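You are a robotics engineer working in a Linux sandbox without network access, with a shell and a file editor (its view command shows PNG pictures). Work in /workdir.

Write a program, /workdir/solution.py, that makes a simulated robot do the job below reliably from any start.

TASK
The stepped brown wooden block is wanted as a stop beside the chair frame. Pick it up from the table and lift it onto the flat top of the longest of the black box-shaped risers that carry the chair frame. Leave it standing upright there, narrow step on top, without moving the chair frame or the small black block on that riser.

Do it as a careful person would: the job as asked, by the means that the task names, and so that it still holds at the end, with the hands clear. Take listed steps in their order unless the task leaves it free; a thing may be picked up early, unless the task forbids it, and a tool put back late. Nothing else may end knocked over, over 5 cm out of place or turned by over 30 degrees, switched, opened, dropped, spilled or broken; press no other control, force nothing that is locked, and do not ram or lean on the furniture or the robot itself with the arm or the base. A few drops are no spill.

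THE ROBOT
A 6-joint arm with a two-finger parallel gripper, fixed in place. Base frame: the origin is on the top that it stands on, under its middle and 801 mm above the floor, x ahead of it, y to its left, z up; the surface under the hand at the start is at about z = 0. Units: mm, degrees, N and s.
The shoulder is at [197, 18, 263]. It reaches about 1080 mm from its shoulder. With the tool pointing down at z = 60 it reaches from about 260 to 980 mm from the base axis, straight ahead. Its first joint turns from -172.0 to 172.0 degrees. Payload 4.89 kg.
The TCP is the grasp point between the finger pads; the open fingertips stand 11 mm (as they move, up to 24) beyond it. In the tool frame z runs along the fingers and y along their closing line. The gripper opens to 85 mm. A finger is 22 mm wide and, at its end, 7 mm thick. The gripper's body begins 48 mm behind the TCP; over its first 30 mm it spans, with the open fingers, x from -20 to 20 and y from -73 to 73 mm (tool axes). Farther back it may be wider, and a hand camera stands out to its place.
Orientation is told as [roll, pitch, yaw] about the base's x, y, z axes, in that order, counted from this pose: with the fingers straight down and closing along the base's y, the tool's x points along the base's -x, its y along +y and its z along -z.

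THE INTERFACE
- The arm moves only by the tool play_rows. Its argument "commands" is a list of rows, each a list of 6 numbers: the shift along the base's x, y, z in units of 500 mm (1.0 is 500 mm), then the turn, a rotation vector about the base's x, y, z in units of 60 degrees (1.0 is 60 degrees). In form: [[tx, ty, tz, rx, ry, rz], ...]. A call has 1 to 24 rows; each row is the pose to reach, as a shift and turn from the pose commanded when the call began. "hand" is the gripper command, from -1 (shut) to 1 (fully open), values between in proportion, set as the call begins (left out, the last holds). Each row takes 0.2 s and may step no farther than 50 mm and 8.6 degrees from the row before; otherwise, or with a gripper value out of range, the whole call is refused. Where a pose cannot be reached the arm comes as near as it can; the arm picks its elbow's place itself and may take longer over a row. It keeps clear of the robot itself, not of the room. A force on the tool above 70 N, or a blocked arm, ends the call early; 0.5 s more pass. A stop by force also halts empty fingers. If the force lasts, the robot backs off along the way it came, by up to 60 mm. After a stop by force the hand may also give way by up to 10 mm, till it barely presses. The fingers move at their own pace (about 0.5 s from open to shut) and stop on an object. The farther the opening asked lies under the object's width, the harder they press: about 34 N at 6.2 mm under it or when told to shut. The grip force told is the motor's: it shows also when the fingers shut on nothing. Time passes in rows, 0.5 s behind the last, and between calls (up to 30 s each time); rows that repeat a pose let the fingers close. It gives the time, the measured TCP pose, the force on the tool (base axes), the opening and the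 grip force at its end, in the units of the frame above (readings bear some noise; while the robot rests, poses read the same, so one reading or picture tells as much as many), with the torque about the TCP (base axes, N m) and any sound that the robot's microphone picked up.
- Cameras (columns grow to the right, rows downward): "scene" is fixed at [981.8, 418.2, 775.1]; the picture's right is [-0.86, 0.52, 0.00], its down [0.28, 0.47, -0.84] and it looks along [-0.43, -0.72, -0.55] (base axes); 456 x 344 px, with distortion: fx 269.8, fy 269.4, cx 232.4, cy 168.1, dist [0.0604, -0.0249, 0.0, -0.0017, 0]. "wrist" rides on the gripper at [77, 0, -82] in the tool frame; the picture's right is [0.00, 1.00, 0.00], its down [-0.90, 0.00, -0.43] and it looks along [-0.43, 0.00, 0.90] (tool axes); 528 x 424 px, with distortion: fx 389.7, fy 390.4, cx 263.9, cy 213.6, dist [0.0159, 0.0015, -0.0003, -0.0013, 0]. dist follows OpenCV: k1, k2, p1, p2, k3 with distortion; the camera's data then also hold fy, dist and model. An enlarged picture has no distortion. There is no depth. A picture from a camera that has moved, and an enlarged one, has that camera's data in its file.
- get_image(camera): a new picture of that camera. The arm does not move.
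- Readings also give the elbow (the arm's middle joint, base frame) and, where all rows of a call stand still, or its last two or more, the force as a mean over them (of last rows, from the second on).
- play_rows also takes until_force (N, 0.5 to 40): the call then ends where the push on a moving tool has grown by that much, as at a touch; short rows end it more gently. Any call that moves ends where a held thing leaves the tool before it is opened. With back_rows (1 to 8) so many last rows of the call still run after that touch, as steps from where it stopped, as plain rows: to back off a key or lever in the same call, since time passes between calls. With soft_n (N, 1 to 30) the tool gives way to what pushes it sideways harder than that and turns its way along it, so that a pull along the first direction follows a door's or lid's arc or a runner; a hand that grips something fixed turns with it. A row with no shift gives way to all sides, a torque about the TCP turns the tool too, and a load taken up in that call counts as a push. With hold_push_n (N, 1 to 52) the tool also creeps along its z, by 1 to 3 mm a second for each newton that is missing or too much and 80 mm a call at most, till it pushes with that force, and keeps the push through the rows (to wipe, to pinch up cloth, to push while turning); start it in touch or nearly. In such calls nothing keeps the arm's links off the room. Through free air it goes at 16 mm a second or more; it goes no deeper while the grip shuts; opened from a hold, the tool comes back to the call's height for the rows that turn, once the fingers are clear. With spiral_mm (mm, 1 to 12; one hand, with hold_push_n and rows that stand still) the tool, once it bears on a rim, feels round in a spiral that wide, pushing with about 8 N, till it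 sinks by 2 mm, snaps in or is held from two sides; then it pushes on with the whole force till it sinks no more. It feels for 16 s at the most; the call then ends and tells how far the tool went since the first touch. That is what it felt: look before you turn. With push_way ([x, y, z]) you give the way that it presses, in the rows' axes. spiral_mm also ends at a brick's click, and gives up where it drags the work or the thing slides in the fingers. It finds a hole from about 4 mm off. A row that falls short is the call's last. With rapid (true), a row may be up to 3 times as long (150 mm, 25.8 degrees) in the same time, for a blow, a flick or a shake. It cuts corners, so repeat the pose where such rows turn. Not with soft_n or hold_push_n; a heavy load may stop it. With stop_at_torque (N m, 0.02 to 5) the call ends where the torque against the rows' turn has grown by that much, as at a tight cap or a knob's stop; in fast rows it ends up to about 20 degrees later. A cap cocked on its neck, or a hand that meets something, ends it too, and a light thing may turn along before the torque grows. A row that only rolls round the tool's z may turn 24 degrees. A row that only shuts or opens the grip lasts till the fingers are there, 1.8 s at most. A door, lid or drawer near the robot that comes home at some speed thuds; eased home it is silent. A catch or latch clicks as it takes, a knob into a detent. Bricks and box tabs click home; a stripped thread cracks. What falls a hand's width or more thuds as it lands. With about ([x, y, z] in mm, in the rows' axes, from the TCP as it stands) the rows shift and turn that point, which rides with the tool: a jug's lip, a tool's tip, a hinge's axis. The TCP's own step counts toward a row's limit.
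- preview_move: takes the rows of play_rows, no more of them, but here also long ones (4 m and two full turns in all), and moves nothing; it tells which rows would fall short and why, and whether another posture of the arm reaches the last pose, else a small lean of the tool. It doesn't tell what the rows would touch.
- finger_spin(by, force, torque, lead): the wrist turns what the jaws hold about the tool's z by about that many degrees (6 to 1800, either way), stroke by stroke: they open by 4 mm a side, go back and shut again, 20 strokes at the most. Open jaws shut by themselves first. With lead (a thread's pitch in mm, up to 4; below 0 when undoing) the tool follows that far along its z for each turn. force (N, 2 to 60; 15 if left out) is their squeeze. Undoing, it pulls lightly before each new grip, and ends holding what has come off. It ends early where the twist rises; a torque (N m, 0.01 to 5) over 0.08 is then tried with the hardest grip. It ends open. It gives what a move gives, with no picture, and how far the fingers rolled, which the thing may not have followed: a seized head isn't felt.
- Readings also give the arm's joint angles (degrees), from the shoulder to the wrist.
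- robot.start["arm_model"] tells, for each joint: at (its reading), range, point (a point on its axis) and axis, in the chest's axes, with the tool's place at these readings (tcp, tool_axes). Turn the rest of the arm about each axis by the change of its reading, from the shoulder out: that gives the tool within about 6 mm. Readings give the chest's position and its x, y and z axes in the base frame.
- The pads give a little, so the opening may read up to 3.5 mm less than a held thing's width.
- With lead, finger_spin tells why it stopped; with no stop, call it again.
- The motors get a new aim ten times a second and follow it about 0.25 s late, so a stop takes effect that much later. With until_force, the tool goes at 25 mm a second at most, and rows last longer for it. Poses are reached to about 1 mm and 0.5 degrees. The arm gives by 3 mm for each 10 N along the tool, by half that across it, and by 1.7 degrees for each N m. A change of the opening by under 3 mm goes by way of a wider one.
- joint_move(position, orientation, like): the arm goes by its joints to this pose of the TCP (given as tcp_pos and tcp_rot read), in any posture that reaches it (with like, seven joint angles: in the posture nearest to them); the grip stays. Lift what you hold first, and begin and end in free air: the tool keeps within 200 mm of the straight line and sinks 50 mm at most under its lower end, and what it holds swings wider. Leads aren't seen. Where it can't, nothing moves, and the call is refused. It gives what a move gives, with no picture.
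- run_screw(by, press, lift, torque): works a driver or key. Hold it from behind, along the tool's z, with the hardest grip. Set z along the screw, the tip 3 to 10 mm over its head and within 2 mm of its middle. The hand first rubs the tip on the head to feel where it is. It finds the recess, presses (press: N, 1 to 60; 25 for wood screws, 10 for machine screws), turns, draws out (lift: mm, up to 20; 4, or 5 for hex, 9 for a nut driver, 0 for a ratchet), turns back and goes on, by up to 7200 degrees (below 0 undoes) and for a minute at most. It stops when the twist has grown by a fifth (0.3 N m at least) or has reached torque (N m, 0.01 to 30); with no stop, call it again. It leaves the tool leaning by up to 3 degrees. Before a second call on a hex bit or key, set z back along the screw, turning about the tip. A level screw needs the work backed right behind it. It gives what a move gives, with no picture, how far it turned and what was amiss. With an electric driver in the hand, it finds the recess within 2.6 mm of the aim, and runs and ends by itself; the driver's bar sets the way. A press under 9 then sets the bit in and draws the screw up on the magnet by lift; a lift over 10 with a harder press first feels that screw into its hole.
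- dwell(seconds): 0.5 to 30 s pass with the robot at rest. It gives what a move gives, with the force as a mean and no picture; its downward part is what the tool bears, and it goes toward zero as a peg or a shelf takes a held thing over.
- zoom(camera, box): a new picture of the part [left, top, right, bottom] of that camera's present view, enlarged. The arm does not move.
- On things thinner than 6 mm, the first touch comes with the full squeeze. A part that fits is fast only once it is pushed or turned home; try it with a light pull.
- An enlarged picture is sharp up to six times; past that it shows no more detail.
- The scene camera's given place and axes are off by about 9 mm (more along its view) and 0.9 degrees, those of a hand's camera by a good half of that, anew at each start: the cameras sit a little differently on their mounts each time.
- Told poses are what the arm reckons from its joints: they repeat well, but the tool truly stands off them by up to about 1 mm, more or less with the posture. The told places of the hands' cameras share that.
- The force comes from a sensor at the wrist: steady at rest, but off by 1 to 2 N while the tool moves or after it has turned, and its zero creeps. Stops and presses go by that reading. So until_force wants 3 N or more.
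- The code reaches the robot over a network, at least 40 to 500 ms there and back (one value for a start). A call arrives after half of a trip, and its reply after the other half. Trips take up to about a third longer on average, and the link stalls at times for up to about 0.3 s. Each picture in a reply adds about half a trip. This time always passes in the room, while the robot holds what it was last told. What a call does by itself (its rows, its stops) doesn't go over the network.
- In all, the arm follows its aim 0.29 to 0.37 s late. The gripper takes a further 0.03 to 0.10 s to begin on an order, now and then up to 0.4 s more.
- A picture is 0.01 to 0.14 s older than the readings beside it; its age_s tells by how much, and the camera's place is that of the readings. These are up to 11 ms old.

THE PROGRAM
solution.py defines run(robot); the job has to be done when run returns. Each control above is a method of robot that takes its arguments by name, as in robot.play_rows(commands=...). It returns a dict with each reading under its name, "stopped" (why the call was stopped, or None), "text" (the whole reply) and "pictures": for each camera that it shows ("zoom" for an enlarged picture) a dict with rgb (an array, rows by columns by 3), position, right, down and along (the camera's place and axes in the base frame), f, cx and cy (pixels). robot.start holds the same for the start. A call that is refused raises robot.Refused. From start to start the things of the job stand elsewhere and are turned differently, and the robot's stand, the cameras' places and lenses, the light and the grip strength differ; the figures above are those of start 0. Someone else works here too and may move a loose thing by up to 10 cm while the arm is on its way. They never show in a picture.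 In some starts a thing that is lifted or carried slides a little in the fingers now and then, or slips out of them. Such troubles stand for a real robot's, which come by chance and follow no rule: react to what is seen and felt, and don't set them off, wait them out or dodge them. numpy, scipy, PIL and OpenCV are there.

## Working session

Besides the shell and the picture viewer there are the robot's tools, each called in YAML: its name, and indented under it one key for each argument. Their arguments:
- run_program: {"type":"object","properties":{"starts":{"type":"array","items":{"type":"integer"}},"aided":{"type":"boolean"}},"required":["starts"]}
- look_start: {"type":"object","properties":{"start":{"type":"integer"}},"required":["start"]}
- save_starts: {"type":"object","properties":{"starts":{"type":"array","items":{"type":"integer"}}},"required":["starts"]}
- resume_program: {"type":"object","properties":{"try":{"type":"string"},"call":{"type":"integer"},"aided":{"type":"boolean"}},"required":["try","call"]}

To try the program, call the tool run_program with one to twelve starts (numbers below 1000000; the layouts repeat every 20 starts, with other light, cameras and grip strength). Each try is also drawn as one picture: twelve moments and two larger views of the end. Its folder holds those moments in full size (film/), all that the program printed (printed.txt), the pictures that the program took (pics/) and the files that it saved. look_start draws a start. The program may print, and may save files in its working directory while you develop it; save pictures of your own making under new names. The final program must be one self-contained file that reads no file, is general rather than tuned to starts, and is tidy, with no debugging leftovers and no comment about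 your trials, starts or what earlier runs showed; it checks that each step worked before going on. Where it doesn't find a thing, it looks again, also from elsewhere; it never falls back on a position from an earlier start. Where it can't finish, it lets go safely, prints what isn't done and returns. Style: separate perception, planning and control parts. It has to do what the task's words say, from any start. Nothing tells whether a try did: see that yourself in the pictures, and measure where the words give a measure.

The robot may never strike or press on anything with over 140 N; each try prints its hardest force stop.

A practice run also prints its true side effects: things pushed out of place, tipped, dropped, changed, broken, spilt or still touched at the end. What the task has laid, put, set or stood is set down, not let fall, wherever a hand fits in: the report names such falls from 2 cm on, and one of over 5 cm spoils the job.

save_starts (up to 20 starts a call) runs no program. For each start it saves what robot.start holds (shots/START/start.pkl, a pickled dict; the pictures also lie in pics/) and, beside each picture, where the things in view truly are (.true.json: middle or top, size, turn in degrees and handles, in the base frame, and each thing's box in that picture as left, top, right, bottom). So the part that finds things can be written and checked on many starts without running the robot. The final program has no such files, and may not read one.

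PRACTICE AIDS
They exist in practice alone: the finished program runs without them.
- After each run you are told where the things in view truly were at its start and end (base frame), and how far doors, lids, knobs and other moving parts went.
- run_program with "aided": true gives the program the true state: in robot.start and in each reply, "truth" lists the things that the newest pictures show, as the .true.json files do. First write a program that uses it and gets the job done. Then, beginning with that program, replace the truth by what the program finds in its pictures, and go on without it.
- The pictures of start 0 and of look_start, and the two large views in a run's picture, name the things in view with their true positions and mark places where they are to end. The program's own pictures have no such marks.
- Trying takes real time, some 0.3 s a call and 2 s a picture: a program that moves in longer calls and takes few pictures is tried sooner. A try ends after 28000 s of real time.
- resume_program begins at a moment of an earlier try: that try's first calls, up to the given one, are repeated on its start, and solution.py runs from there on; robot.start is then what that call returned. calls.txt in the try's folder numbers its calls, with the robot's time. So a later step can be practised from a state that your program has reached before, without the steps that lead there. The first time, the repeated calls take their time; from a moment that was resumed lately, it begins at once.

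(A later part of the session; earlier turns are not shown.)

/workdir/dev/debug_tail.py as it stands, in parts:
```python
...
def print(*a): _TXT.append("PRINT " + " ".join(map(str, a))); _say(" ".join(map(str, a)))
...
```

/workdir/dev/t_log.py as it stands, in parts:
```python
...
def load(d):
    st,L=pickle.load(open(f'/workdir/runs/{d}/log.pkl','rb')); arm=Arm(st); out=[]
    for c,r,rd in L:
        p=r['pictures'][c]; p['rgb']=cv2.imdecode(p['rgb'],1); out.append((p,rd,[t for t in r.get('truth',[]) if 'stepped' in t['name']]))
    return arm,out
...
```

```bash
cd /workdir/dev; cat margins.py; python margins.py 028; ls ../runs/028_start1003; cat ../shots/3/pics/*wrist*.true.json | head -80
```

```text
import sys,re,glob
for d in sorted(glob.glob(f'/workdir/runs/{sys.argv[1]}_start*')):
    T=open(d+'/log.txt').read(); g=lambda n:[float(x) for x in re.findall(n+r' [\d.]+s \[*<([\d.]+)',T)]
    L=T.split('\n'); there=[float(re.search(r'<([\d.]+)',L[i-1]).group(1)) for i,l in enumerate(L) if l.startswith('block_is_there')]
    F=max(max(abs(v) for v in eval(f)) for f in re.findall(r'F=(\[.*?\])',T))
    tr=[eval(x) for x in re.findall(r'TRUE (\[.*?\])',T.split("'hand': -1.0")[0])]; mv=max(abs(a-b) for t in tr for a,b in zip(t,tr[0])) if tr else 0
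    print(d.split('start')[1],'chair',g('find_chair'),'riser',re.findall(r'find_riser \S+ \[([\d.]+)',T),'seat',g('find_seat'),'blk',g('find_black_block'),'find',min(g('find_block')),'looks',T.count('find_block'),'there',min(there),'held',min(g('find_held_block')),'F',F,'moved' if mv>3 else '')
calls.txt
film
film.png
pics
printed.txt
solution.py
{"time_s": 0.0, "things": [{"name": "stepped wooden block", "centre": [605.0, 109.0, 37.0], "size": [100.0, 36.0, 74.0], "yaw": 49.0, "tilt": 0, "foot_top_z": [0.0, 74.0], "box": [219, 105, 301, 189]}, {"name": "chair frame", "centre": [409.0, -646.0, 366.0], "size": [511.0, 943.0, 412.0], "yaw": 146.0, "tilt": 0, "foot_top_z": [160.0, 572.0]}, {"name": "long stop block", "centre": [403.0, -505.0, 178.0], "size": [54.0, 36.0, 36.0], "yaw": 149.0, "tilt": 0, "foot_top_z": [160.0, 196.0]}]}Traceback (most recent call last):
  File "/workdir/dev/margins.py", line 3, in <module>
    T=open(d+'/log.txt').read(); g=lambda n:[float(x) for x in re.findall(n+r' [\d.]+s \[*<([\d.]+)',T)]
      ~~~~^^^^^^^^^^^^^^
FileNotFoundError: [Errno 2] No such file or directory: '/workdir/runs/028_start1000/log.txt'
```

```bash
cd /workdir; sed -n 1200,1661p solution.py
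```

```text
        places, appeal = self.free_places(block)
        if not len(places):
            return None
        which, yaws = np.array(list(product(range(len(places)), range(0, 360, 20)))).T
        frames = level_poses(np.column_stack([places[which, :2], yaws]))
        for next_rests, tilts in ((set(NEXT_RESTS[rest]) - {rest}, (37, 45, 53)), ({rest}, (0, 20, 40))):
            options = []
            for next_rest in sorted(next_rests):
                targets = frames @ RESTS[next_rest]
                onward = self._onward(targets, next_rest)
                for grip in grips_between(rest, next_rest, tilts):
                    taking, start = self.handling(block, grip)
                    if np.isfinite(taking[0]):
                        leaving, goals = self.handling(targets, grip)
                        worth = (taking + leaving + onward + appeal[which]
                                 - 0.08 * np.abs(goals - start).max(1) - 0.5 * np.linalg.norm(grip[:3, 3]))
                        options.append((worth.max(), grip, targets[worth.argmax()]))
            move = self._first_move(block, options)
            if move:
                return move
        return None

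    def _onward(self, blocks, rest):
        """How well the block can be taken for its next move from each of these poses."""
        tilts = [40 if rest == "upright" else 45]
        return np.max([self.handling(blocks, grip)[0] for next_rest in NEXT_RESTS[rest]
                       for grip in grips_between(rest, next_rest, tilts)], 0)

    def shove(self, block):
        """For a block that the fingers cannot get around: the tool's poses at the start and
        the end of a push with the shut fingertips, low on its side. None if there is no room."""
        leans = np.array(list(product((15, 30, 45), range(-30, 31, 15), range(0, 360, 90))))
        tips = np.array([pose_at(pitch=-back, roll=aside) @ pose_at(yaw=roll) @ TOOL_DOWN
                         @ pose_at(z=-SHUT_TIPS) for back, aside, roll in leans])
        plan, best = None, -np.inf
        for heading in range(0, 360, 10):
            frame = pose_at(*block[:2, 3], underside(block) + 10, yaw=heading)
            way = frame[:3, 0]
            shares = np.abs(way @ block[:3, :3]) + 1e-9
            face = (BLOCK.half / shares).argmin()
            length = self._way_to_room(block, way)
            if shares[face] < 0.8 or length is None:
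                continue
            starts = frame @ pose_at(-(BLOCK.half[face] + 24) / shares[face]) @ tips
            ends = pose_at(*way * (min(length, 70) + 25)) @ starts
            stages = [backed_off(starts), starts, ends, backed_off(ends)]
            room, joints = self.room_at(stages, tool_spheres(0))
            worth = (np.minimum(room, 25) - self.strain(joints) - 0.1 * length + 80 * shares[face]
                     - 0.1 * np.abs(leans[:, :2] - [30, 0]).sum(1))
            if worth.max() > best:
                plan, best = (starts[worth.argmax()], ends[worth.argmax()]), worth.max()
        return plan

    def _way_to_room(self, block, way):
        """How far the block has to slide along a direction till it can be grasped, or None."""
        lengths = np.arange(15, 300, 15)
        blocks = np.array([pose_at(*length * way) for length in lengths]) @ block
        outline = carry(blocks, BLOCK_OUTLINE.points[::8])
        if underside(block) < 20:
            free = self.openness(outline).min(1) > -3
        else:
            below = max(self.supports, key=lambda box: -box.distance(block[:3, 3]))
            free = below.distance(blocks[:, :3, 3] * [1, 1, 0] + [0, 0, below.top / 2]) < -20
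        for box in self.fixtures:
            free &= box.distance(outline).min(1) > -3
        grips = grips_between(rest_of(block), rest_of(block), (0, 40))
        ease = np.max([self.handling(blocks, grip)[0] for grip in grips], 0)
        good = np.logical_and.accumulate(free) & (ease > self.TIGHT + 4)
        return lengths[good.argmax()] if good.any() else None


# ======================================================================================
# Control
# ======================================================================================

class Hand:
    """Moves the tool, works the fingers and keeps the newest readings."""

    CALL_LIMIT = 1500

    def __init__(self, robot, arm):
        self.robot = robot
        self.arm = arm
        self.reading = robot.start
        self.calls = 0

    @property
    def pose(self):
        roll, pitch, yaw = self.reading["tcp_rot"]
        return pose_at(*self.reading["tcp_pos"], yaw, pitch, roll) @ TOOL_DOWN

    @property
    def joints(self):
        return np.array(self.reading["joint angles"], float)[self.arm.moving]

    @property
    def gap(self):
        return self.reading["finger_gap"]

    def call(self, name, **arguments):
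        self.calls += 1
        if self.calls == self.CALL_LIMIT:
            raise GiveUp("too many steps were needed")
        try:
            return getattr(self.robot, name)(**arguments)
        except self.robot.Refused as refusal:
            raise Setback(f"the robot refused a call: {refusal}") from refusal

    def play(self, poses, **options):
        """Run through the poses in one call. Tells why it was stopped, or None."""
        steps = [difference(self.pose, pose) for pose in poses]
        rows = [np.r_[shift / 500, turn / 60].tolist() for shift, turn in steps]
        self.reading = self.call("play_rows", commands=rows, **options)
        return self.reading["stopped"]

    def follow(self, path, pace):
        """Go on through the poses at `pace` mm a row, easing in and out."""
        path = [self.pose, *path]
        steps = [difference(a, b) for a, b in zip(path, path[1:])]
        rows = np.cumsum([0] + [max(np.linalg.norm(shift) / pace, np.linalg.norm(turn) / 6, 1e-6)
                                for shift, turn in steps])
        calls = int(np.ceil(rows[-1] / 21))
        strides = np.r_[0.5, np.ones(int(np.ceil(rows[-1] / calls)) - 1), 0.5]
        for call in range(calls):
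            marks = (call + np.cumsum(strides) / strides.sum()) * rows[-1] / calls
            places = np.interp(marks, rows, np.arange(len(path))) - 1e-6
            poses = [blend(path[int(place)], path[int(place) + 1], place % 1) for place in places]
            stopped = self.play(poses)
            if stopped or not is_near(self.pose, poses[-1], 8, 3):
                raise Setback(stopped or "the arm fell short")

    def slide(self, goal, pace=20, **options):
        """A short straight move. Tells why it was stopped, or None."""
        shift, turn = difference(self.pose, goal)
        count = int(np.clip(np.ceil(max(np.linalg.norm(shift) / pace, np.linalg.norm(turn) / 6)), 1, 24))
        return self.play([blend(self.pose, goal, (row + 1) / count) for row in range(count)], **options)

    def touch_down(self, depth):
        """Go down gently by so much at most. Tells if something stopped the hand."""
        for _ in range(int(np.ceil(depth / 90))):
            if self.slide(raised(self.pose, -min(depth, 90)), pace=4, until_force=4):
                return True
            depth -= 90
        return False

    def set_opening(self, gap):
        self.play([self.pose] * 3, hand=float(2 * gap / FULL_OPENING - 1))


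# ======================================================================================
# The job
# ======================================================================================

Lead = namedtuple("Lead", "score sightings picture view")

# The part of the riser in front of the chair frame, which the hand's camera has to see.
RISER_FRONT = np.array([*product((-60, 60, 188), (-135, -50, 30), [RISER_HEIGHT + 2]),
                        (215, -162, 80), (215, 50, 80)])


class Job:
    """Survey the bench, find the block, stand it up if need be, and take it to the riser."""

    ATTEMPTS = 40
    LOOKS = 40

    def __init__(self, robot):
        self.arm = Arm(robot.start)
        self.hand = Hand(robot, self.arm)
        self.table = Table()
        self.planner = Planner(self.arm, self.table)
        self.mount = Mount()
        self.block = None   # where the block was last known to be
        self.grip = None    # how it is held, while it is held
        self.scouts_left = 4
        self.shoves_left = 8

    def do(self):
        self.survey()
        set_down = False
        for _ in range(self.ATTEMPTS):
            try:
                self.locate_block()
                in_place = is_in_place(self.block, self.planner.bench)
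                move = None if in_place and set_down else self.next_move(in_place)
                if move is None and in_place:
                    return
                set_down = False
                if move is None:
                    self.shove()
                else:
                    self.move_block(move)
                    set_down = True
            except Setback as setback:
                print(f"Setback: {setback}.")
                self.free_hand()
        raise GiveUp("it did not work in many attempts")

    def next_move(self, in_place):
        """To the riser if the block is upright and can go there, else a step toward that."""
        if rest_of(self.block) == "upright":
            move = self.planner.onto_riser(self.block)
            while move and self.scout(move):
                move = self.planner.onto_riser(self.block)
            if move or in_place:
                return move
        return self.planner.turn_over(self.block)

    # ---- Looking ----

    def picture(self, camera="wrist"):
        parts = self.arm.spheres(self.hand.joints, tool_spheres(self.hand.gap))
        robot = np.vstack([middles[0] for middles, _ in parts]), np.hstack([radii for _, radii in parts])
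        picture = Picture(self.hand.call("get_image", camera=camera)["pictures"][camera], robot)
        if camera == "wrist":
            picture.pose = picture.told @ self.mount.offset
        return picture

    def look_at(self, points, distance, views):
        """A picture of the points, from a side unlike the earlier views; adds to those."""
        for _ in range(3):
            view = self.planner.view(self.hand.joints, points, distance, self.obstacles(), views)
            if view is None:
                break
            views.append(view)
            try:
                self.travel(view)
            except Setback as setback:
                print(f"Setback: {setback}.")
                continue
            if self.hand.gap < FULL_OPENING - 4:
                self.hand.set_opening(FULL_OPENING)
            return self.picture()
        raise Setback("there is no place to look from")

    def survey(self):
        """Find the chair frame from afar, then measure the riser and what is on it from close."""
        views = []
        for _ in range(4):
            score, chair = find_chair(self.picture("scene"))
            try:
                if score < 0.42:
                    self.hand.slide(raised(self.hand.pose, 50), until_force=5)
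                    raise Setback("the chair frame is not plain to see")
                self.measure_bench(chair, views)
                return
            except Setback as setback:
                print(f"Setback: {setback}.")
        raise GiveUp("the long riser was not found")

    def measure_bench(self, chair, views):
        """Take views from more and more sides till the riser and what is on it are certain."""
        pictures, doubt = [], 25
        for count in range(1, 6):
            riser = chair @ RISER_UNDER_CHAIR
            self.planner.furnish(Bench(chair, riser, None), doubt)
            if count == 1:
                self.step_back()
            pictures.append(self.look_at(carry(riser, RISER_FRONT), 380, views))
            score, seeming = find_riser(pictures, chair)
            if score < 0.4 + 0.14 / count:
                continue
            riser = levelled(seeming[-1])
            chair, doubt = riser @ inverse(RISER_UNDER_CHAIR), 10
            if count > 1:
                self.mount = Mount()
                riser = self.mount.learn(RISER_OUTLINE, riser, pictures, seeming, chair_bars(chair))
                seat = find_seat(pictures, riser)
                black_block = find_black_block(pictures, riser, seat.pose)
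                if seat.score > 0.35 and black_block.score > 0.66 / count:
                    self.planner.furnish(Bench(seat.pose, riser, black_block.pose))
                    self.note_table(pictures)
                    return
        raise Setback("the riser could not be measured")

    def note_table(self, pictures):
        for picture in pictures:
            self.table.add(picture, self.planner.fixtures + self.planner.supports, self.block)

    def scout(self, move):
        """Look at the table along a move's way where it has not been seen. Tells if there was need."""
        unseen = self.table.unseen_near(np.concatenate(move.legs)[:, :3, 3], 80)
        unseen = unseen[self.planner.openness(unseen) > 30]
        if len(unseen) < 40 or self.scouts_left == 0:
            return False
        self.scouts_left -= 1
        self.note_table([self.look_at(unseen[::len(unseen) // 30], 420, [])])
        return True

    def places_to_search(self):
        """Where the block was last, then the brown things in the room, then everywhere."""
        if self.block is not None:
            yield self.block
            yield pose_at(*carry(self.planner.bench.riser, RISER_FRONT[:9]).mean(0))
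        for _, patch in brown_patches(self.picture("scene"))[:3]:
            yield patch
        for distance, heading in product((400, 700), (0, -35, 35, -70, 70)):
            yield pose_at(yaw=heading) @ pose_at(distance, 0, 30)

    def locate_block(self):
        """Find the block, however it rests: follow up what each view shows till two agree."""
        places, leads, visited = self.places_to_search(), [], []
        for _ in range(self.LOOKS):
            lead = leads.pop(0) if leads else None
            self.block = lead.sightings[0].pose if lead else next(places, None)
            if self.block is None:
                break
            views = [lead.view] if lead else []
            try:
                points = self.block[:3, 3] + CORNER_SIGNS * [50, 50, 15]
                picture = self.look_at(points, 250 if lead else 290, views)
            except Setback as setback:
                print(f"Setback: {setback}.")
                continue
            visited.append(self.block)
            for sightings in find_block(picture, self.planner.supports):
                place = sightings[0].pose
                if lead and is_near(place, self.block, 80, 180):
                    if self.measure_block([lead.picture, picture], lead.sightings + sightings):
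                        return
                if sum(is_near(place, other, 80, 180) for other in visited) < 5:
                    leads = [other for other in leads if not is_near(place, other.sightings[0].pose, 80, 180)]
                    leads.append(Lead(sightings[0].score, sightings, picture, views[-1]))
            leads = best_first(leads)
        raise GiveUp("the wooden block was not found")

    def measure_block(self, pictures, sightings):
        """Take the sighting that the pictures bear out, if there is one. Tells if there is."""
        confirmed = confirm_block(pictures, sightings, self.planner.supports)
        if confirmed is None:
            return False
        pose, seeming = confirmed
        if len(self.mount.things) < 3:
            pose = self.mount.learn(BLOCK_OUTLINE, pose, pictures, seeming, self.planner.supports)
        self.block = settle_block(pictures, pose, self.planner.supports).pose
        self.note_table(pictures)
        return True

    def block_is_there(self):
        score, block = seeming_block(self.picture(), self.block, self.planner.supports)
        shift, turn = difference(self.block, block)
        return score > 0.35 and np.linalg.norm(shift[:2]) < 8 and np.linalg.norm(turn) < 7

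    def check_hold(self):
        """See that the block is still well held. If it has slid a little, note how."""
        if abs(self.hand.gap - grip_width(self.grip)) > 3:
            raise Setback("the block slipped from its grip")
        score, block = find_held_block(self.picture(), self.hand.pose, self.grip)
        grip = in_plane(inverse(block) @ self.hand.pose, self.grip)
        slid = not is_near(grip, self.grip, 5, 4)
        if score < (0.7 if slid else 0.45):
            raise Setback("the block is not seen in its grip")
        if slid:
            self.grip = grip

    # ---- Moving ----

    def obstacles(self):
        return [] if self.block is None else [BLOCK.at(self.block)]

    def step_back(self):
        """Ease the hand away from whatever it may stand close to."""
        goal = self.planner.step_back(self.hand.pose, self.hand.joints)
        start = self.hand.pose
        if goal is not None and self.hand.slide(goal, until_force=5):
            self.hand.slide(start)
            raise Setback("the hand touched something as it drew back")

    def travel(self, goal):
        """Take the empty hand to a pose."""
        joints, reached = self.arm.solve(goal)
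        hand = tool_spheres(self.hand.gap)
        path = self.planner.route(self.hand.joints, joints[0], hand, self.obstacles()) if reached[0] else None
        if path is None:
            raise Setback("there is no free way for the arm")
        self.hand.follow([*path[1:-1], goal], pace=35)

    def move_block(self, move):
        """Pick the block up, carry it leg by leg with an eye on its hold, and set it down."""
        print(f"The block rests {rest_of(self.block)}; it is to go {rest_of(move.target)} "
              f"to {move.target[:3, 3].round().tolist()}.")
        self.grasp(move.grip)
        for leg in move.legs:
            if not is_near(self.grip, move.grip, 16, 12):
                raise Setback("the block has slid in the fingers and needs a new grip")
            self.hand.follow(leg[1:] @ self.grip, pace=32)
            self.check_hold()
        self.set_down(move.target)

    def grasp(self, grip):
        """Take hold of the block, having seen that it is still in its place."""
        tool = self.block @ grip
        self.travel(backed_off(tool))
        self.hand.set_opening(grip_opening(grip))
        if not self.block_is_there():
            raise Setback("the block is no longer where it was seen")
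        if not self.hand.slide(tool, until_force=8) and self.block_is_there():
            self.hand.set_opening(0)
            if abs(self.hand.gap - grip_width(grip)) < 3:
                self.grip = grip
                return
            self.hand.set_opening(grip_opening(grip))
        self.hand.slide(backed_off(tool))
        raise Setback("the block did not come between the fingers")

    def set_down(self, target):
        """Lower the block to a pose till the surface bears it, let go and draw back."""
        for _ in range(3):
            height = max(underside(self.hand.pose @ inverse(self.grip)) - underside(target), 8)
            self.hand.slide(raised(target @ self.grip, height))
            touched = self.hand.touch_down(height + 10)
            self.check_hold()
            if touched and is_near(self.hand.pose @ inverse(self.grip), target, 8, 7):
                self.let_go()
                return
        raise Setback("the block did not come to rest on the surface")

    def let_go(self):
        self.block = self.hand.pose @ inverse(self.grip)
        self.hand.set_opening(grip_opening(self.grip))
        self.grip = None
        self.hand.slide(self.planner.way_out(self.hand.pose, self.hand.gap))

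    def shove(self):
        """Push the block gently with the shut fingertips toward where it can be grasped."""
        plan = self.planner.shove(self.block) if self.shoves_left else None
        if plan is None:
            raise GiveUp(f"the block rests {rest_of(self.block)} where the hand cannot get at it")
        print("There is no room to grasp the block; pushing it out.")
        self.shoves_left -= 1
        start, end = plan
        self.hand.set_opening(0)
        self.travel(backed_off(start))
        if not self.hand.slide(start, until_force=6):
            self.hand.slide(end, until_force=12)
        self.hand.slide(backed_off(self.hand.pose))
        self.block = pose_at(*0.8 * difference(start, end)[0]) @ self.block

    def free_hand(self):
        """After a setback, put down whatever is still held; else note where it may have fallen."""
        if self.grip is None:
            return
        self.hand.set_opening(0)
        place = self.hand.pose[:3, 3]
        floor = max([0] + [box.top for box in self.planner.supports if box.distance(place * [1, 1, 0]) <= 0])
        if self.hand.gap > 8:
            self.hand.touch_down(place[2] - floor - 15)
        self.let_go()
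        self.block = pose_at(*place[:2], floor + 30)


def run(robot):
    job = Job(robot)
    try:
        job.do()
        print("Done: the block stands upright on the long riser, beside the chair frame.")
    except (GiveUp, Setback) as trouble:
        print(f"Not done: the block is not stood on the long riser, because {trouble}.")
        try:
            job.free_hand()
        except Setback as setback:
            print(f"The hand could not be freed: {setback}.")
```

```bash
cd /workdir; python - <<'E'
import json,glob
for s in (1,3,9):
    for f in glob.glob(f'shots/{s}/pics/*.true.json'):
        for t in json.load(open(f))['things']:
            if 'riser' in t['name']: print(s,f.split('/')[-1],t)
E
cat runs/028_start1003/printed.txt; cat runs/028_start1003/calls.txt | cut -c1-150 | head -80
```

```text
1 000_wrist.true.json {'name': 'long riser top', 'top': [-40.0, 300.0, 159.0], 'size': [280.0, 110.0], 'yaw': 0.0}
1 000_scene.true.json {'name': 'long riser top', 'top': [-40.0, 300.0, 159.0], 'size': [280.0, 110.0], 'yaw': 0.0}
9 000_wrist.true.json {'name': 'long riser top', 'top': [346.0, -488.0, 159.0], 'size': [280.0, 110.0], 'yaw': 135.0}
9 000_wrist.true.json {'name': 'long riser block', 'centre': [286.0, -515.0, 80.0], 'size': [376.0, 270.0, 160.0], 'yaw': 135.0, 'tilt': 0, 'foot_top_z': [0.0, 160.0], 'box': [-5, -3, 313, 207]}
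9 000_scene.true.json {'name': 'long riser top', 'top': [346.0, -488.0, 159.0], 'size': [280.0, 110.0], 'yaw': 135.0}
9 000_scene.true.json {'name': 'long riser block', 'centre': [286.0, -515.0, 80.0], 'size': [376.0, 270.0, 160.0], 'yaw': 135.0, 'tilt': 0, 'foot_top_z': [0.0, 160.0], 'box': [196, 153, 275, 204]}
The block rests upright; it is to go upright to [310.0, -458.0, 197.0].
Setback: the block has slid in the fingers and needs a new grip.
The block rests upright; it is to go upright to [310.0, -458.0, 197.0].
Setback: stopped in row 5: the held thing left the tool; the commanded pose is now the measured one.
The block rests upright; it is to go upright to [310.0, -458.0, 197.0].
Done: the block stands upright on the long riser, beside the chair frame.
1 0.1 s get_image
2 12.4 s play_rows
3 12.6 s get_image
4 18.3 s play_rows
5 18.5 s get_image
6 24.8 s get_image
7 30.6 s play_rows
8 30.7 s get_image
9 36.9 s play_rows
10 37.0 s get_image
11 47.1 s play_rows
12 48.7 s play_rows
13 48.9 s get_image
14 53.4 s play_rows
15 53.6 s get_image
16 55.4 s play_rows
17 56.7 s play_rows
18 56.8 s get_image
19 58.9 s play_rows
20 60.1 s play_rows
21 61.7 s play_rows
22 63.5 s play_rows
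23 66.3 s play_rows
24 68.0 s play_rows
25 68.1 s get_image
26 73.2 s play_rows
27 73.3 s get_image
28 80.1 s play_rows
29 81.7 s play_rows
30 81.9 s get_image
31 86.3 s play_rows
32 86.5 s get_image
33 88.3 s play_rows
34 89.5 s play_rows
35 89.7 s get_image
36 93.7 s play_rows
37 93.8 s get_image
38 96.0 s play_rows
39 96.1 s get_image
40 98.3 s play_rows
41 98.4 s get_image
42 101.4 s play_rows
43 102.8 s play_rows
44 104.7 s play_rows
45 106.5 s play_rows
46 109.0 s play_rows
47 110.6 s play_rows
48 110.8 s get_image
49 115.9 s play_rows
50 116.0 s get_image
51 122.5 s play_rows
52 124.2 s play_rows
53 124.4 s get_image
54 128.8 s play_rows
55 129.0 s get_image
56 130.8 s play_rows
57 133.1 s play_rows
58 133.2 s get_image
59 136.4 s play_rows
60 136.6 s get_image
61 138.4 s play_rows
62 140.7 s play_rows
63 140.9 s get_image
64 143.1 s play_rows
65 144.9 s play_rows
66 147.3 s play_rows
67 149.0 s play_rows
68 149.1 s get_image
69 154.2 s play_rows
70 154.4 s get_image
```

run_program:
  starts: [1012,1013,1014,1015,1016,1017,1018,1019,2031,2035,3051,3055]

```text
start 1012: the program ran to its end; ended at 89 s after 38 calls; force stops 0; side effects: none; picture: runs/029_start1012/film.png
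truly, at the start (base frame, mm): stepped wooden block middle [488.0, 18.0, 37.0], turned 96.0 degrees; long riser top top [346.0, -559.0, 159.0], turned 135.0 degrees; chair frame middle [374.0, -681.0, 366.0], turned 146.0 degrees; long stop block middle [368.0, -540.0, 178.0], turned 149.0 degrees
truly, at the end (base frame, mm): stepped wooden block middle [279.0, -493.0, 197.0], turned 15.0 degrees; long riser top top [346.0, -559.0, 159.0], turned 135.0 degrees; chair frame middle [374.0, -681.0, 366.0], turned 146.0 degrees; long stop block middle [368.0, -540.0, 178.0], turned 149.0 degrees; long riser block middle [286.0, -585.0, 80.0], turned 135.0 degrees
The block rests upright; it is to go upright to [278.0, -494.0, 197.0].
Done: the block stands upright on the long riser, beside the chair frame.

start 1013: the program ran to its end; ended at 94 s after 36 calls; force stops 0; side effects: none; picture: runs/029_start1013/film.png
truly, at the start (base frame, mm): stepped wooden block middle [491.0, 88.0, 37.0], turned -44.0 degrees; long riser top top [382.0, -523.0, 159.0], turned 135.0 degrees; chair frame middle [409.0, -646.0, 366.0], turned 146.0 degrees; long stop block middle [403.0, -505.0, 178.0], turned 149.0 degrees
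truly, at the end (base frame, mm): stepped wooden block middle [315.0, -458.0, 197.0], turned -164.0 degrees; long riser top top [382.0, -523.0, 159.0], turned 135.0 degrees; chair frame middle [409.0, -646.0, 366.0], turned 146.0 degrees; long stop block middle [403.0, -505.0, 178.0], turned 149.0 degrees; long riser block middle [321.0, -550.0, 80.0], turned 135.0 degrees
The block rests upright; it is to go upright to [313.0, -457.0, 197.0].
Done: the block stands upright on the long riser, beside the chair frame.

start 1014: the program ran to its end; ended at 86 s after 35 calls; force stops 0; side effects: none; picture: runs/029_start1014/film.png
truly, at the start (base frame, mm): stepped wooden block middle [501.0, 153.0, 37.0], turned -93.0 degrees; long riser top top [417.0, -488.0, 159.0], turned 135.0 degrees; chair frame middle [444.0, -611.0, 366.0], turned 146.0 degrees; long stop block middle [438.0, -470.0, 178.0], turned 149.0 degrees; long riser block middle [356.0, -515.0, 80.0], turned 135.0 degrees
truly, at the end (base frame, mm): stepped wooden block middle [352.0, -426.0, 197.0], turned -175.0 degrees; long riser top top [417.0, -488.0, 159.0], turned 135.0 degrees; chair frame middle [444.0, -611.0, 366.0], turned 146.0 degrees; long stop block middle [438.0, -470.0, 178.0], turned 149.0 degrees; long riser block middle [356.0, -515.0, 80.0], turned 135.0 degrees
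The block rests upright; it is to go upright to [352.0, -425.0, 197.0].
Done: the block stands upright on the long riser, beside the chair frame.

start 1015: the program ran to its end; ended at 88 s after 34 calls; force stops 0; side effects: none; picture: runs/029_start1015/film.png
truly, at the start (base frame, mm): stepped wooden block middle [547.0, 9.0, 37.0], turned -34.0 degrees; long riser top top [417.0, -488.0, 159.0], turned 135.0 degrees; chair frame middle [444.0, -611.0, 366.0], turned 146.0 degrees; long stop block middle [438.0, -470.0, 178.0], turned 149.0 degrees; taped riser block middle [820.0, -399.0, 80.0], turned 135.0 degrees; short stop block middle [886.0, -441.0, 179.0], turned 115.0 degrees
truly, at the end (base frame, mm): stepped wooden block middle [348.0, -423.0, 197.0], turned -165.0 degrees; long riser top top [417.0, -488.0, 159.0], turned 135.0 degrees; chair frame middle [444.0, -611.0, 366.0], turned 146.0 degrees; long stop block middle [438.0, -470.0, 178.0], turned 149.0 degrees; long riser block middle [356.0, -515.0, 80.0], turned 135.0 degrees
The block rests upright; it is to go upright to [348.0, -422.0, 197.0].
Done: the block stands upright on the long riser, beside the chair frame.

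start 1016: the program ran to its end; ended at 103 s after 39 calls; force stops 0; side effects: none; picture: runs/029_start1016/film.png
truly, at the start (base frame, mm): stepped wooden block middle [368.0, -208.0, 37.0], turned -164.0 degrees; long riser top top [-40.0, 300.0, 159.0], turned 0.0 degrees; chair frame middle [-146.0, 367.0, 366.0], turned 11.0 degrees; long stop block middle [-42.0, 272.0, 178.0], turned 14.0 degrees; long spacer block middle [500.0, -150.0, 25.0], turned 0.0 degrees
truly, at the end (base frame, mm): stepped wooden block middle [49.0, 297.0, 197.0], turned -159.0 degrees; chair frame middle [-146.0, 367.0, 366.0], turned 11.0 degrees; long stop block middle [-42.0, 272.0, 178.0], turned 14.0 degrees; long riser block middle [-16.0, 362.0, 80.0], turned 0.0 degrees
The block rests upright; it is to go upright to [48.0, 296.0, 197.0].
Done: the block stands upright on the long riser, beside the chair frame.

start 1017: the program ran to its end; ended at 118 s after 42 calls; force stops 0; side effects: none; picture: runs/029_start1017/film.png
truly, at the start (base frame, mm): stepped wooden block middle [402.0, -154.0, 37.0], turned 37.0 degrees; long riser top top [-40.0, 300.0, 159.0], turned 0.0 degrees; chair frame middle [-146.0, 367.0, 366.0], turned 11.0 degrees; long stop block middle [-42.0, 272.0, 178.0], turned 14.0 degrees; long riser block middle [-16.0, 362.0, 80.0], turned 0.0 degrees
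truly, at the end (base frame, mm): stepped wooden block middle [49.0, 315.0, 197.0], turned -178.0 degrees; long riser top top [-40.0, 300.0, 159.0], turned 0.0 degrees; chair frame middle [-146.0, 367.0, 366.0], turned 11.0 degrees; long stop block middle [-42.0, 272.0, 178.0], turned 14.0 degrees; long riser block middle [-16.0, 362.0, 80.0], turned 0.0 degrees
The block rests upright; it is to go upright to [49.0, 315.0, 197.0].
Done: the block stands upright on the long riser, beside the chair frame.

start 1018: the program ran to its end; ended at 88 s after 35 calls; force stops 0; side effects: none; picture: runs/029_start1018/film.png
truly, at the start (base frame, mm): stepped wooden block middle [563.0, 51.0, 37.0], turned -177.0 degrees; long riser top top [382.0, -523.0, 159.0], turned 135.0 degrees; chair frame middle [409.0, -646.0, 366.0], turned 146.0 degrees; long stop block middle [403.0, -505.0, 178.0], turned 149.0 degrees; long riser block middle [321.0, -550.0, 80.0], turned 135.0 degrees
truly, at the end (base frame, mm): stepped wooden block middle [312.0, -466.0, 197.0], turned 175.0 degrees; long riser top top [382.0, -523.0, 159.0], turned 135.0 degrees; chair frame middle [409.0, -646.0, 366.0], turned 146.0 degrees; long stop block middle [403.0, -505.0, 178.0], turned 149.0 degrees; long riser block middle [321.0, -550.0, 80.0], turned 135.0 degrees
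The block rests upright; it is to go upright to [310.0, -465.0, 197.0].
Done: the block stands upright on the long riser, beside the chair frame.

start 1019: the program ran to its end; ended at 99 s after 38 calls; force stops 0; side effects: none; picture: runs/029_start1019/film.png
truly, at the start (base frame, mm): stepped wooden block middle [465.0, 6.0, 37.0], turned -63.0 degrees; long riser top top [311.0, -523.0, 159.0], turned 135.0 degrees; chair frame middle [338.0, -646.0, 366.0], turned 146.0 degrees; long stop block middle [332.0, -505.0, 178.0], turned 149.0 degrees
truly, at the end (base frame, mm): stepped wooden block middle [243.0, -458.0, 197.0], turned -165.0 degrees; long riser top top [311.0, -523.0, 159.0], turned 135.0 degrees; chair frame middle [338.0, -646.0, 366.0], turned 146.0 degrees; long stop block middle [332.0, -505.0, 178.0], turned 149.0 degrees; long riser block middle [250.0, -550.0, 80.0], turned 135.0 degrees
The block rests upright; it is to go upright to [243.0, -459.0, 197.0].
Done: the block stands upright on the long riser, beside the chair frame.

start 2031: the program ran to its end; ended at 102 s after 40 calls; force stops 0; side effects: none; picture: runs/029_start2031/film.png
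truly, at the start (base frame, mm): stepped wooden block middle [385.0, -176.0, 37.0], turned -121.0 degrees; long riser top top [-40.0, 300.0, 159.0], turned 0.0 degrees; chair frame middle [-146.0, 367.0, 366.0], turned 11.0 degrees; long stop block middle [-42.0, 272.0, 178.0], turned 14.0 degrees
truly, at the end (base frame, mm): stepped wooden block middle [47.0, 314.0, 197.0], turned -178.0 degrees; long riser top top [-40.0, 300.0, 159.0], turned 0.0 degrees; chair frame middle [-146.0, 367.0, 366.0], turned 11.0 degrees; long stop block middle [-42.0, 272.0, 178.0], turned 14.0 degrees; long riser block middle [-16.0, 362.0, 80.0], turned 0.0 degrees
The block rests upright; it is to go upright to [48.0, 315.0, 197.0].
Done: the block stands upright on the long riser, beside the chair frame.

start 2035: the program ran to its end; ended at 148 s after 70 calls; force stops 0; side effects: none; picture: runs/029_start2035/film.png
truly, at the start (base frame, mm): stepped wooden block middle [547.0, 9.0, 37.0], turned -34.0 degrees; chair frame middle [444.0, -611.0, 366.0], turned 146.0 degrees; long stop block middle [438.0, -470.0, 178.0], turned 149.0 degrees
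truly, at the end (base frame, mm): stepped wooden block middle [347.0, -422.0, 197.0], turned -165.0 degrees; long riser top top [417.0, -488.0, 159.0], turned 135.0 degrees; chair frame middle [444.0, -611.0, 366.0], turned 146.0 degrees; long stop block middle [438.0, -470.0, 178.0], turned 149.0 degrees; long riser block middle [356.0, -515.0, 80.0], turned 135.0 degrees
The block rests upright; it is to go upright to [348.0, -421.0, 197.0].
Setback: the block has slid in the fingers and needs a new grip.
The block rests upright; it is to go upright to [348.0, -421.0, 197.0].
Setback: stopped in row 7: the held thing left the tool; the commanded pose is now the measured one.
The block rests upright; it is to go upright to [348.0, -421.0, 197.0].
Done: the block stands upright on the long riser, beside the chair frame.

start 3051: the program ran to its end; ended at 105 s after 39 calls; force stops 0; side effects: none; picture: runs/029_start3051/film.png
truly, at the start (base frame, mm): stepped wooden block middle [385.0, -176.0, 37.0], turned -121.0 degrees; long riser top top [-40.0, 300.0, 159.0], turned 0.0 degrees; chair frame middle [-146.0, 367.0, 366.0], turned 11.0 degrees; long stop block middle [-42.0, 272.0, 178.0], turned 14.0 degrees; long spacer block middle [500.0, -150.0, 25.0], turned 0.0 degrees
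truly, at the end (base frame, mm): stepped wooden block middle [48.0, 314.0, 197.0], turned -178.0 degrees; long riser top top [-40.0, 300.0, 159.0], turned 0.0 degrees; chair frame middle [-146.0, 367.0, 366.0], turned 11.0 degrees; long stop block middle [-42.0, 272.0, 178.0], turned 14.0 degrees; long riser block middle [-16.0, 362.0, 80.0], turned 0.0 degrees
The block rests upright; it is to go upright to [49.0, 315.0, 197.0].
Done: the block stands upright on the long riser, beside the chair frame.

start 3055: the program ran to its end; ended at 85 s after 34 calls; force stops 0; side effects: none; picture: runs/029_start3055/film.png
truly, at the start (base frame, mm): stepped wooden block middle [547.0, 9.0, 37.0], turned -34.0 degrees; chair frame middle [444.0, -611.0, 366.0], turned 146.0 degrees; long stop block middle [438.0, -470.0, 178.0], turned 149.0 degrees; long spacer block middle [354.0, 212.0, 25.0], turned 135.0 degrees
truly, at the end (base frame, mm): stepped wooden block middle [355.0, -425.0, 197.0], turned -175.0 degrees; chair frame middle [444.0, -611.0, 366.0], turned 146.0 degrees; long stop block middle [438.0, -470.0, 178.0], turned 149.0 degrees; long riser block middle [356.0, -515.0, 80.0], turned 135.0 degrees
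The block rests upright; it is to go upright to [354.0, -426.0, 197.0].
Done: the block stands upright on the long riser, beside the chair frame.
```

run_program:
  starts: [48120,73561,90282,15743,66404,27385,81966,39547,52628,94709,11890,70971]

```text
start 48120: the program ran to its end; ended at 79 s after 34 calls; force stops 0; side effects: none; picture: runs/030_start48120/film.png
truly, at the start (base frame, mm): stepped wooden block middle [606.0, 124.0, 37.0], turned 159.0 degrees; long riser top top [382.0, -523.0, 159.0], turned 135.0 degrees; chair frame middle [409.0, -646.0, 366.0], turned 146.0 degrees; long stop block middle [403.0, -505.0, 178.0], turned 149.0 degrees; taped riser block middle [785.0, -434.0, 80.0], turned 135.0 degrees
truly, at the end (base frame, mm): stepped wooden block middle [315.0, -460.0, 197.0], turned 14.0 degrees; long riser top top [382.0, -523.0, 159.0], turned 135.0 degrees; chair frame middle [409.0, -646.0, 366.0], turned 146.0 degrees; long stop block middle [403.0, -505.0, 178.0], turned 149.0 degrees; long riser block middle [321.0, -550.0, 80.0], turned 135.0 degrees
The block rests upright; it is to go upright to [314.0, -460.0, 197.0].
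Done: the block stands upright on the long riser, beside the chair frame.

start 73561: the program ran to its end; ended at 100 s after 38 calls; force stops 0; side effects: none; picture: runs/030_start73561/film.png
truly, at the start (base frame, mm): stepped wooden block middle [367.0, -181.0, 37.0], turned -117.0 degrees; long riser top top [-40.0, 300.0, 159.0], turned 0.0 degrees; chair frame middle [-146.0, 367.0, 366.0], turned 11.0 degrees; long stop block middle [-42.0, 272.0, 178.0], turned 14.0 degrees
truly, at the end (base frame, mm): stepped wooden block middle [48.0, 316.0, 197.0], turned -3.0 degrees; long riser top top [-40.0, 300.0, 159.0], turned 0.0 degrees; chair frame middle [-146.0, 367.0, 366.0], turned 11.0 degrees; long stop block middle [-42.0, 272.0, 178.0], turned 14.0 degrees; long riser block middle [-16.0, 362.0, 80.0], turned 0.0 degrees
The block rests upright; it is to go upright to [48.0, 315.0, 197.0].
Done: the block stands upright on the long riser, beside the chair frame.

start 90282: the program ran to its end; ended at 121 s after 40 calls; force stops 0; side effects: none; picture: runs/030_start90282/film.png
truly, at the start (base frame, mm): stepped wooden block middle [406.0, -178.0, 37.0], turned 149.0 degrees; long riser top top [-40.0, 300.0, 159.0], turned 0.0 degrees; chair frame middle [-146.0, 367.0, 366.0], turned 11.0 degrees; long stop block middle [-42.0, 272.0, 178.0], turned 14.0 degrees; long spacer block middle [500.0, -150.0, 25.0], turned 0.0 degrees
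truly, at the end (base frame, mm): stepped wooden block middle [49.0, 314.0, 197.0], turned -178.0 degrees; long riser top top [-40.0, 300.0, 159.0], turned 0.0 degrees; chair frame middle [-146.0, 367.0, 366.0], turned 11.0 degrees; long stop block middle [-42.0, 272.0, 178.0], turned 14.0 degrees; long riser block middle [-16.0, 362.0, 80.0], turned 0.0 degrees
The block rests upright; it is to go upright to [49.0, 314.0, 197.0].
Done: the block stands upright on the long riser, beside the chair frame.

start 15743: the program ran to its end; ended at 83 s after 38 calls; force stops 0; side effects: none; picture: runs/030_start15743/film.png
truly, at the start (base frame, mm): stepped wooden block middle [605.0, 109.0, 37.0], turned 49.0 degrees; long riser top top [382.0, -523.0, 159.0], turned 135.0 degrees; chair frame middle [409.0, -646.0, 366.0], turned 146.0 degrees; long stop block middle [403.0, -505.0, 178.0], turned 149.0 degrees
truly, at the end (base frame, mm): stepped wooden block middle [313.0, -458.0, 197.0], turned 15.0 degrees; long riser top top [382.0, -523.0, 159.0], turned 135.0 degrees; chair frame middle [409.0, -646.0, 366.0], turned 146.0 degrees; long stop block middle [403.0, -505.0, 178.0], turned 149.0 degrees; long riser block middle [321.0, -550.0, 80.0], turned 135.0 degrees
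The block rests upright; it is to go upright to [313.0, -457.0, 197.0].
Done: the block stands upright on the long riser, beside the chair frame.

start 66404: the program ran to its end; ended at 119 s after 53 calls; force stops 0; side effects: none; picture: runs/030_start66404/film.png
truly, at the start (base frame, mm): stepped wooden block middle [498.0, 42.0, 37.0], turned 25.0 degrees; long riser top top [382.0, -523.0, 159.0], turned 135.0 degrees; chair frame middle [409.0, -646.0, 366.0], turned 146.0 degrees; long stop block middle [403.0, -505.0, 178.0], turned 149.0 degrees
truly, at the end (base frame, mm): stepped wooden block middle [313.0, -457.0, 197.0], turned 15.0 degrees; long riser top top [382.0, -523.0, 159.0], turned 135.0 degrees; chair frame middle [409.0, -646.0, 366.0], turned 146.0 degrees; long stop block middle [403.0, -505.0, 178.0], turned 149.0 degrees; long riser block middle [321.0, -550.0, 80.0], turned 135.0 degrees
The block rests upright; it is to go upright to [314.0, -458.0, 197.0].
Setback: stopped in row 12: the held thing left the tool; the commanded pose is now the measured one.
The block rests upright; it is to go upright to [314.0, -458.0, 197.0].
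Done: the block stands upright on the long riser, beside the chair frame.

start 27385: the program ran to its end; ended at 146 s after 56 calls; force stops 0; side effects: none; picture: runs/030_start27385/film.png
truly, at the start (base frame, mm): stepped wooden block middle [306.0, -228.0, 37.0], turned 56.0 degrees; long riser top top [-40.0, 300.0, 159.0], turned 0.0 degrees; chair frame middle [-146.0, 367.0, 366.0], turned 11.0 degrees; long stop block middle [-42.0, 272.0, 178.0], turned 14.0 degrees
truly, at the end (base frame, mm): stepped wooden block middle [53.0, 316.0, 197.0], turned -3.0 degrees; long riser top top [-40.0, 300.0, 159.0], turned 0.0 degrees; chair frame middle [-146.0, 367.0, 366.0], turned 11.0 degrees; long stop block middle [-42.0, 272.0, 178.0], turned 14.0 degrees; long riser block middle [-16.0, 362.0, 80.0], turned 0.0 degrees
The block rests upright; it is to go upright to [51.0, 316.0, 197.0].
Setback: the block has slid in the fingers and needs a new grip.
The block rests upright; it is to go upright to [51.0, 316.0, 197.0].
Done: the block stands upright on the long riser, beside the chair frame.

start 81966: the program ran to its end; ended at 307 s after 129 calls; force stops 0; side effects: none; picture: runs/030_start81966/film.png
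truly, at the start (base frame, mm): stepped wooden block middle [301.0, -230.0, 37.0], turned -152.0 degrees; long riser top top [-40.0, 300.0, 159.0], turned 0.0 degrees; chair frame middle [-146.0, 367.0, 366.0], turned 11.0 degrees; long stop block middle [-42.0, 272.0, 178.0], turned 14.0 degrees; long spacer block middle [500.0, -150.0, 25.0], turned 0.0 degrees
truly, at the end (base frame, mm): stepped wooden block middle [49.0, 314.0, 197.0], turned -178.0 degrees; long riser top top [-40.0, 300.0, 159.0], turned 0.0 degrees; chair frame middle [-146.0, 367.0, 366.0], turned 11.0 degrees; long stop block middle [-42.0, 272.0, 178.0], turned 14.0 degrees; long riser block middle [-16.0, 362.0, 80.0], turned 0.0 degrees
Setback: there is no place to look from.
The block rests upright; it is to go upright to [50.0, 315.0, 197.0].
Setback: the block slipped from its grip.
The block rests on its front; it is to go on one end to [350.0, 290.0, 50.0].
Setback: stopped in row 3: the held thing left the tool; the commanded pose is now the measured one.
The block rests on its front; it is to go on one end to [350.0, 280.0, 50.0].
The block rests on one end; it is to go upright to [360.0, 280.0, 37.0].
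The block rests upright; it is to go upright to [50.0, 315.0, 197.0].
Done: the block stands upright on the long riser, beside the chair frame.

start 39547: the program ran to its end; ended at 87 s after 34 calls; force stops 0; side effects: none; picture: runs/030_start39547/film.png
truly, at the start (base frame, mm): stepped wooden block middle [557.0, -30.0, 37.0], turned 63.0 degrees; long riser top top [382.0, -523.0, 159.0], turned 135.0 degrees; chair frame middle [409.0, -646.0, 366.0], turned 146.0 degrees; long stop block middle [403.0, -505.0, 178.0], turned 149.0 degrees; long riser block middle [321.0, -550.0, 80.0], turned 135.0 degrees
truly, at the end (base frame, mm): stepped wooden block middle [316.0, -460.0, 197.0], turned 5.0 degrees; long riser top top [382.0, -523.0, 159.0], turned 135.0 degrees; chair frame middle [409.0, -646.0, 366.0], turned 146.0 degrees; long stop block middle [403.0, -505.0, 178.0], turned 149.0 degrees; long riser block middle [321.0, -550.0, 80.0], turned 135.0 degrees
The block rests upright; it is to go upright to [317.0, -461.0, 197.0].
Done: the block stands upright on the long riser, beside the chair frame.

start 52628: the program ran to its end; ended at 141 s after 60 calls; force stops 0; side effects: none; picture: runs/030_start52628/film.png
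truly, at the start (base frame, mm): stepped wooden block middle [354.0, -209.0, 37.0], turned 59.0 degrees; long riser top top [-40.0, 300.0, 159.0], turned 0.0 degrees; chair frame middle [-146.0, 367.0, 366.0], turned 11.0 degrees; long stop block middle [-42.0, 272.0, 178.0], turned 14.0 degrees; long spacer block middle [500.0, -150.0, 25.0], turned 0.0 degrees
truly, at the end (base frame, mm): stepped wooden block middle [50.0, 311.0, 197.0], turned -177.0 degrees; chair frame middle [-146.0, 367.0, 366.0], turned 11.0 degrees; long stop block middle [-42.0, 272.0, 178.0], turned 14.0 degrees; long riser block middle [-16.0, 362.0, 80.0], turned 0.0 degrees
The block rests upright; it is to go upright to [49.0, 313.0, 197.0].
Setback: the block has slid in the fingers and needs a new grip.
The block rests upright; it is to go upright to [49.0, 313.0, 197.0].
Done: the block stands upright on the long riser, beside the chair frame.

start 94709: the program ran to its end; ended at 89 s after 36 calls; force stops 0; side effects: none; picture: runs/030_start94709/film.png
truly, at the start (base frame, mm): stepped wooden block middle [403.0, 96.0, 37.0], turned 96.0 degrees; chair frame middle [374.0, -611.0, 366.0], turned 146.0 degrees; long stop block middle [368.0, -470.0, 178.0], turned 149.0 degrees; long spacer block middle [283.0, 212.0, 25.0], turned 135.0 degrees
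truly, at the end (base frame, mm): stepped wooden block middle [279.0, -422.0, 197.0], turned 15.0 degrees; long riser top top [346.0, -488.0, 159.0], turned 135.0 degrees; chair frame middle [374.0, -611.0, 366.0], turned 146.0 degrees; long stop block middle [368.0, -470.0, 178.0], turned 149.0 degrees; long riser block middle [286.0, -515.0, 80.0], turned 135.0 degrees
The block rests upright; it is to go upright to [278.0, -422.0, 197.0].
Done: the block stands upright on the long riser, beside the chair frame.

start 11890: the program ran to its end; ended at 133 s after 47 calls; force stops 0; side effects: none; picture: runs/030_start11890/film.png
truly, at the start (base frame, mm): stepped wooden block middle [331.0, -246.0, 37.0], turned -13.0 degrees; long riser top top [-40.0, 300.0, 159.0], turned 0.0 degrees; chair frame middle [-146.0, 367.0, 366.0], turned 11.0 degrees; long stop block middle [-42.0, 272.0, 178.0], turned 14.0 degrees; long spacer block middle [500.0, -150.0, 25.0], turned 0.0 degrees
truly, at the end (base frame, mm): stepped wooden block middle [48.0, 314.0, 197.0], turned -2.0 degrees; long riser top top [-40.0, 300.0, 159.0], turned 0.0 degrees; chair frame middle [-146.0, 367.0, 366.0], turned 11.0 degrees; long stop block middle [-42.0, 272.0, 178.0], turned 14.0 degrees; long riser block middle [-16.0, 362.0, 80.0], turned 0.0 degrees
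The block rests upright; it is to go upright to [49.0, 314.0, 197.0].
Done: the block stands upright on the long riser, beside the chair frame.

start 70971: the program ran to its end; ended at 106 s after 39 calls; force stops 0; side effects: none; picture: runs/030_start70971/film.png
truly, at the start (base frame, mm): stepped wooden block middle [385.0, -176.0, 37.0], turned -121.0 degrees; long riser top top [-40.0, 300.0, 159.0], turned 0.0 degrees; chair frame middle [-146.0, 367.0, 366.0], turned 11.0 degrees; long stop block middle [-42.0, 272.0, 178.0], turned 14.0 degrees; short spacer block middle [827.0, 232.0, 24.0], turned 0.0 degrees; short spacer block middle [853.0, 245.0, 24.0], turned 0.0 degrees
truly, at the end (base frame, mm): stepped wooden block middle [48.0, 313.0, 197.0], turned -178.0 degrees; long riser top top [-40.0, 300.0, 159.0], turned 0.0 degrees; chair frame middle [-146.0, 367.0, 366.0], turned 11.0 degrees; long stop block middle [-42.0, 272.0, 178.0], turned 14.0 degrees; long riser block middle [-16.0, 362.0, 80.0], turned 0.0 degrees
The block rests upright; it is to go upright to [49.0, 314.0, 197.0].
Done: the block stands upright on the long riser, beside the chair frame.
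```

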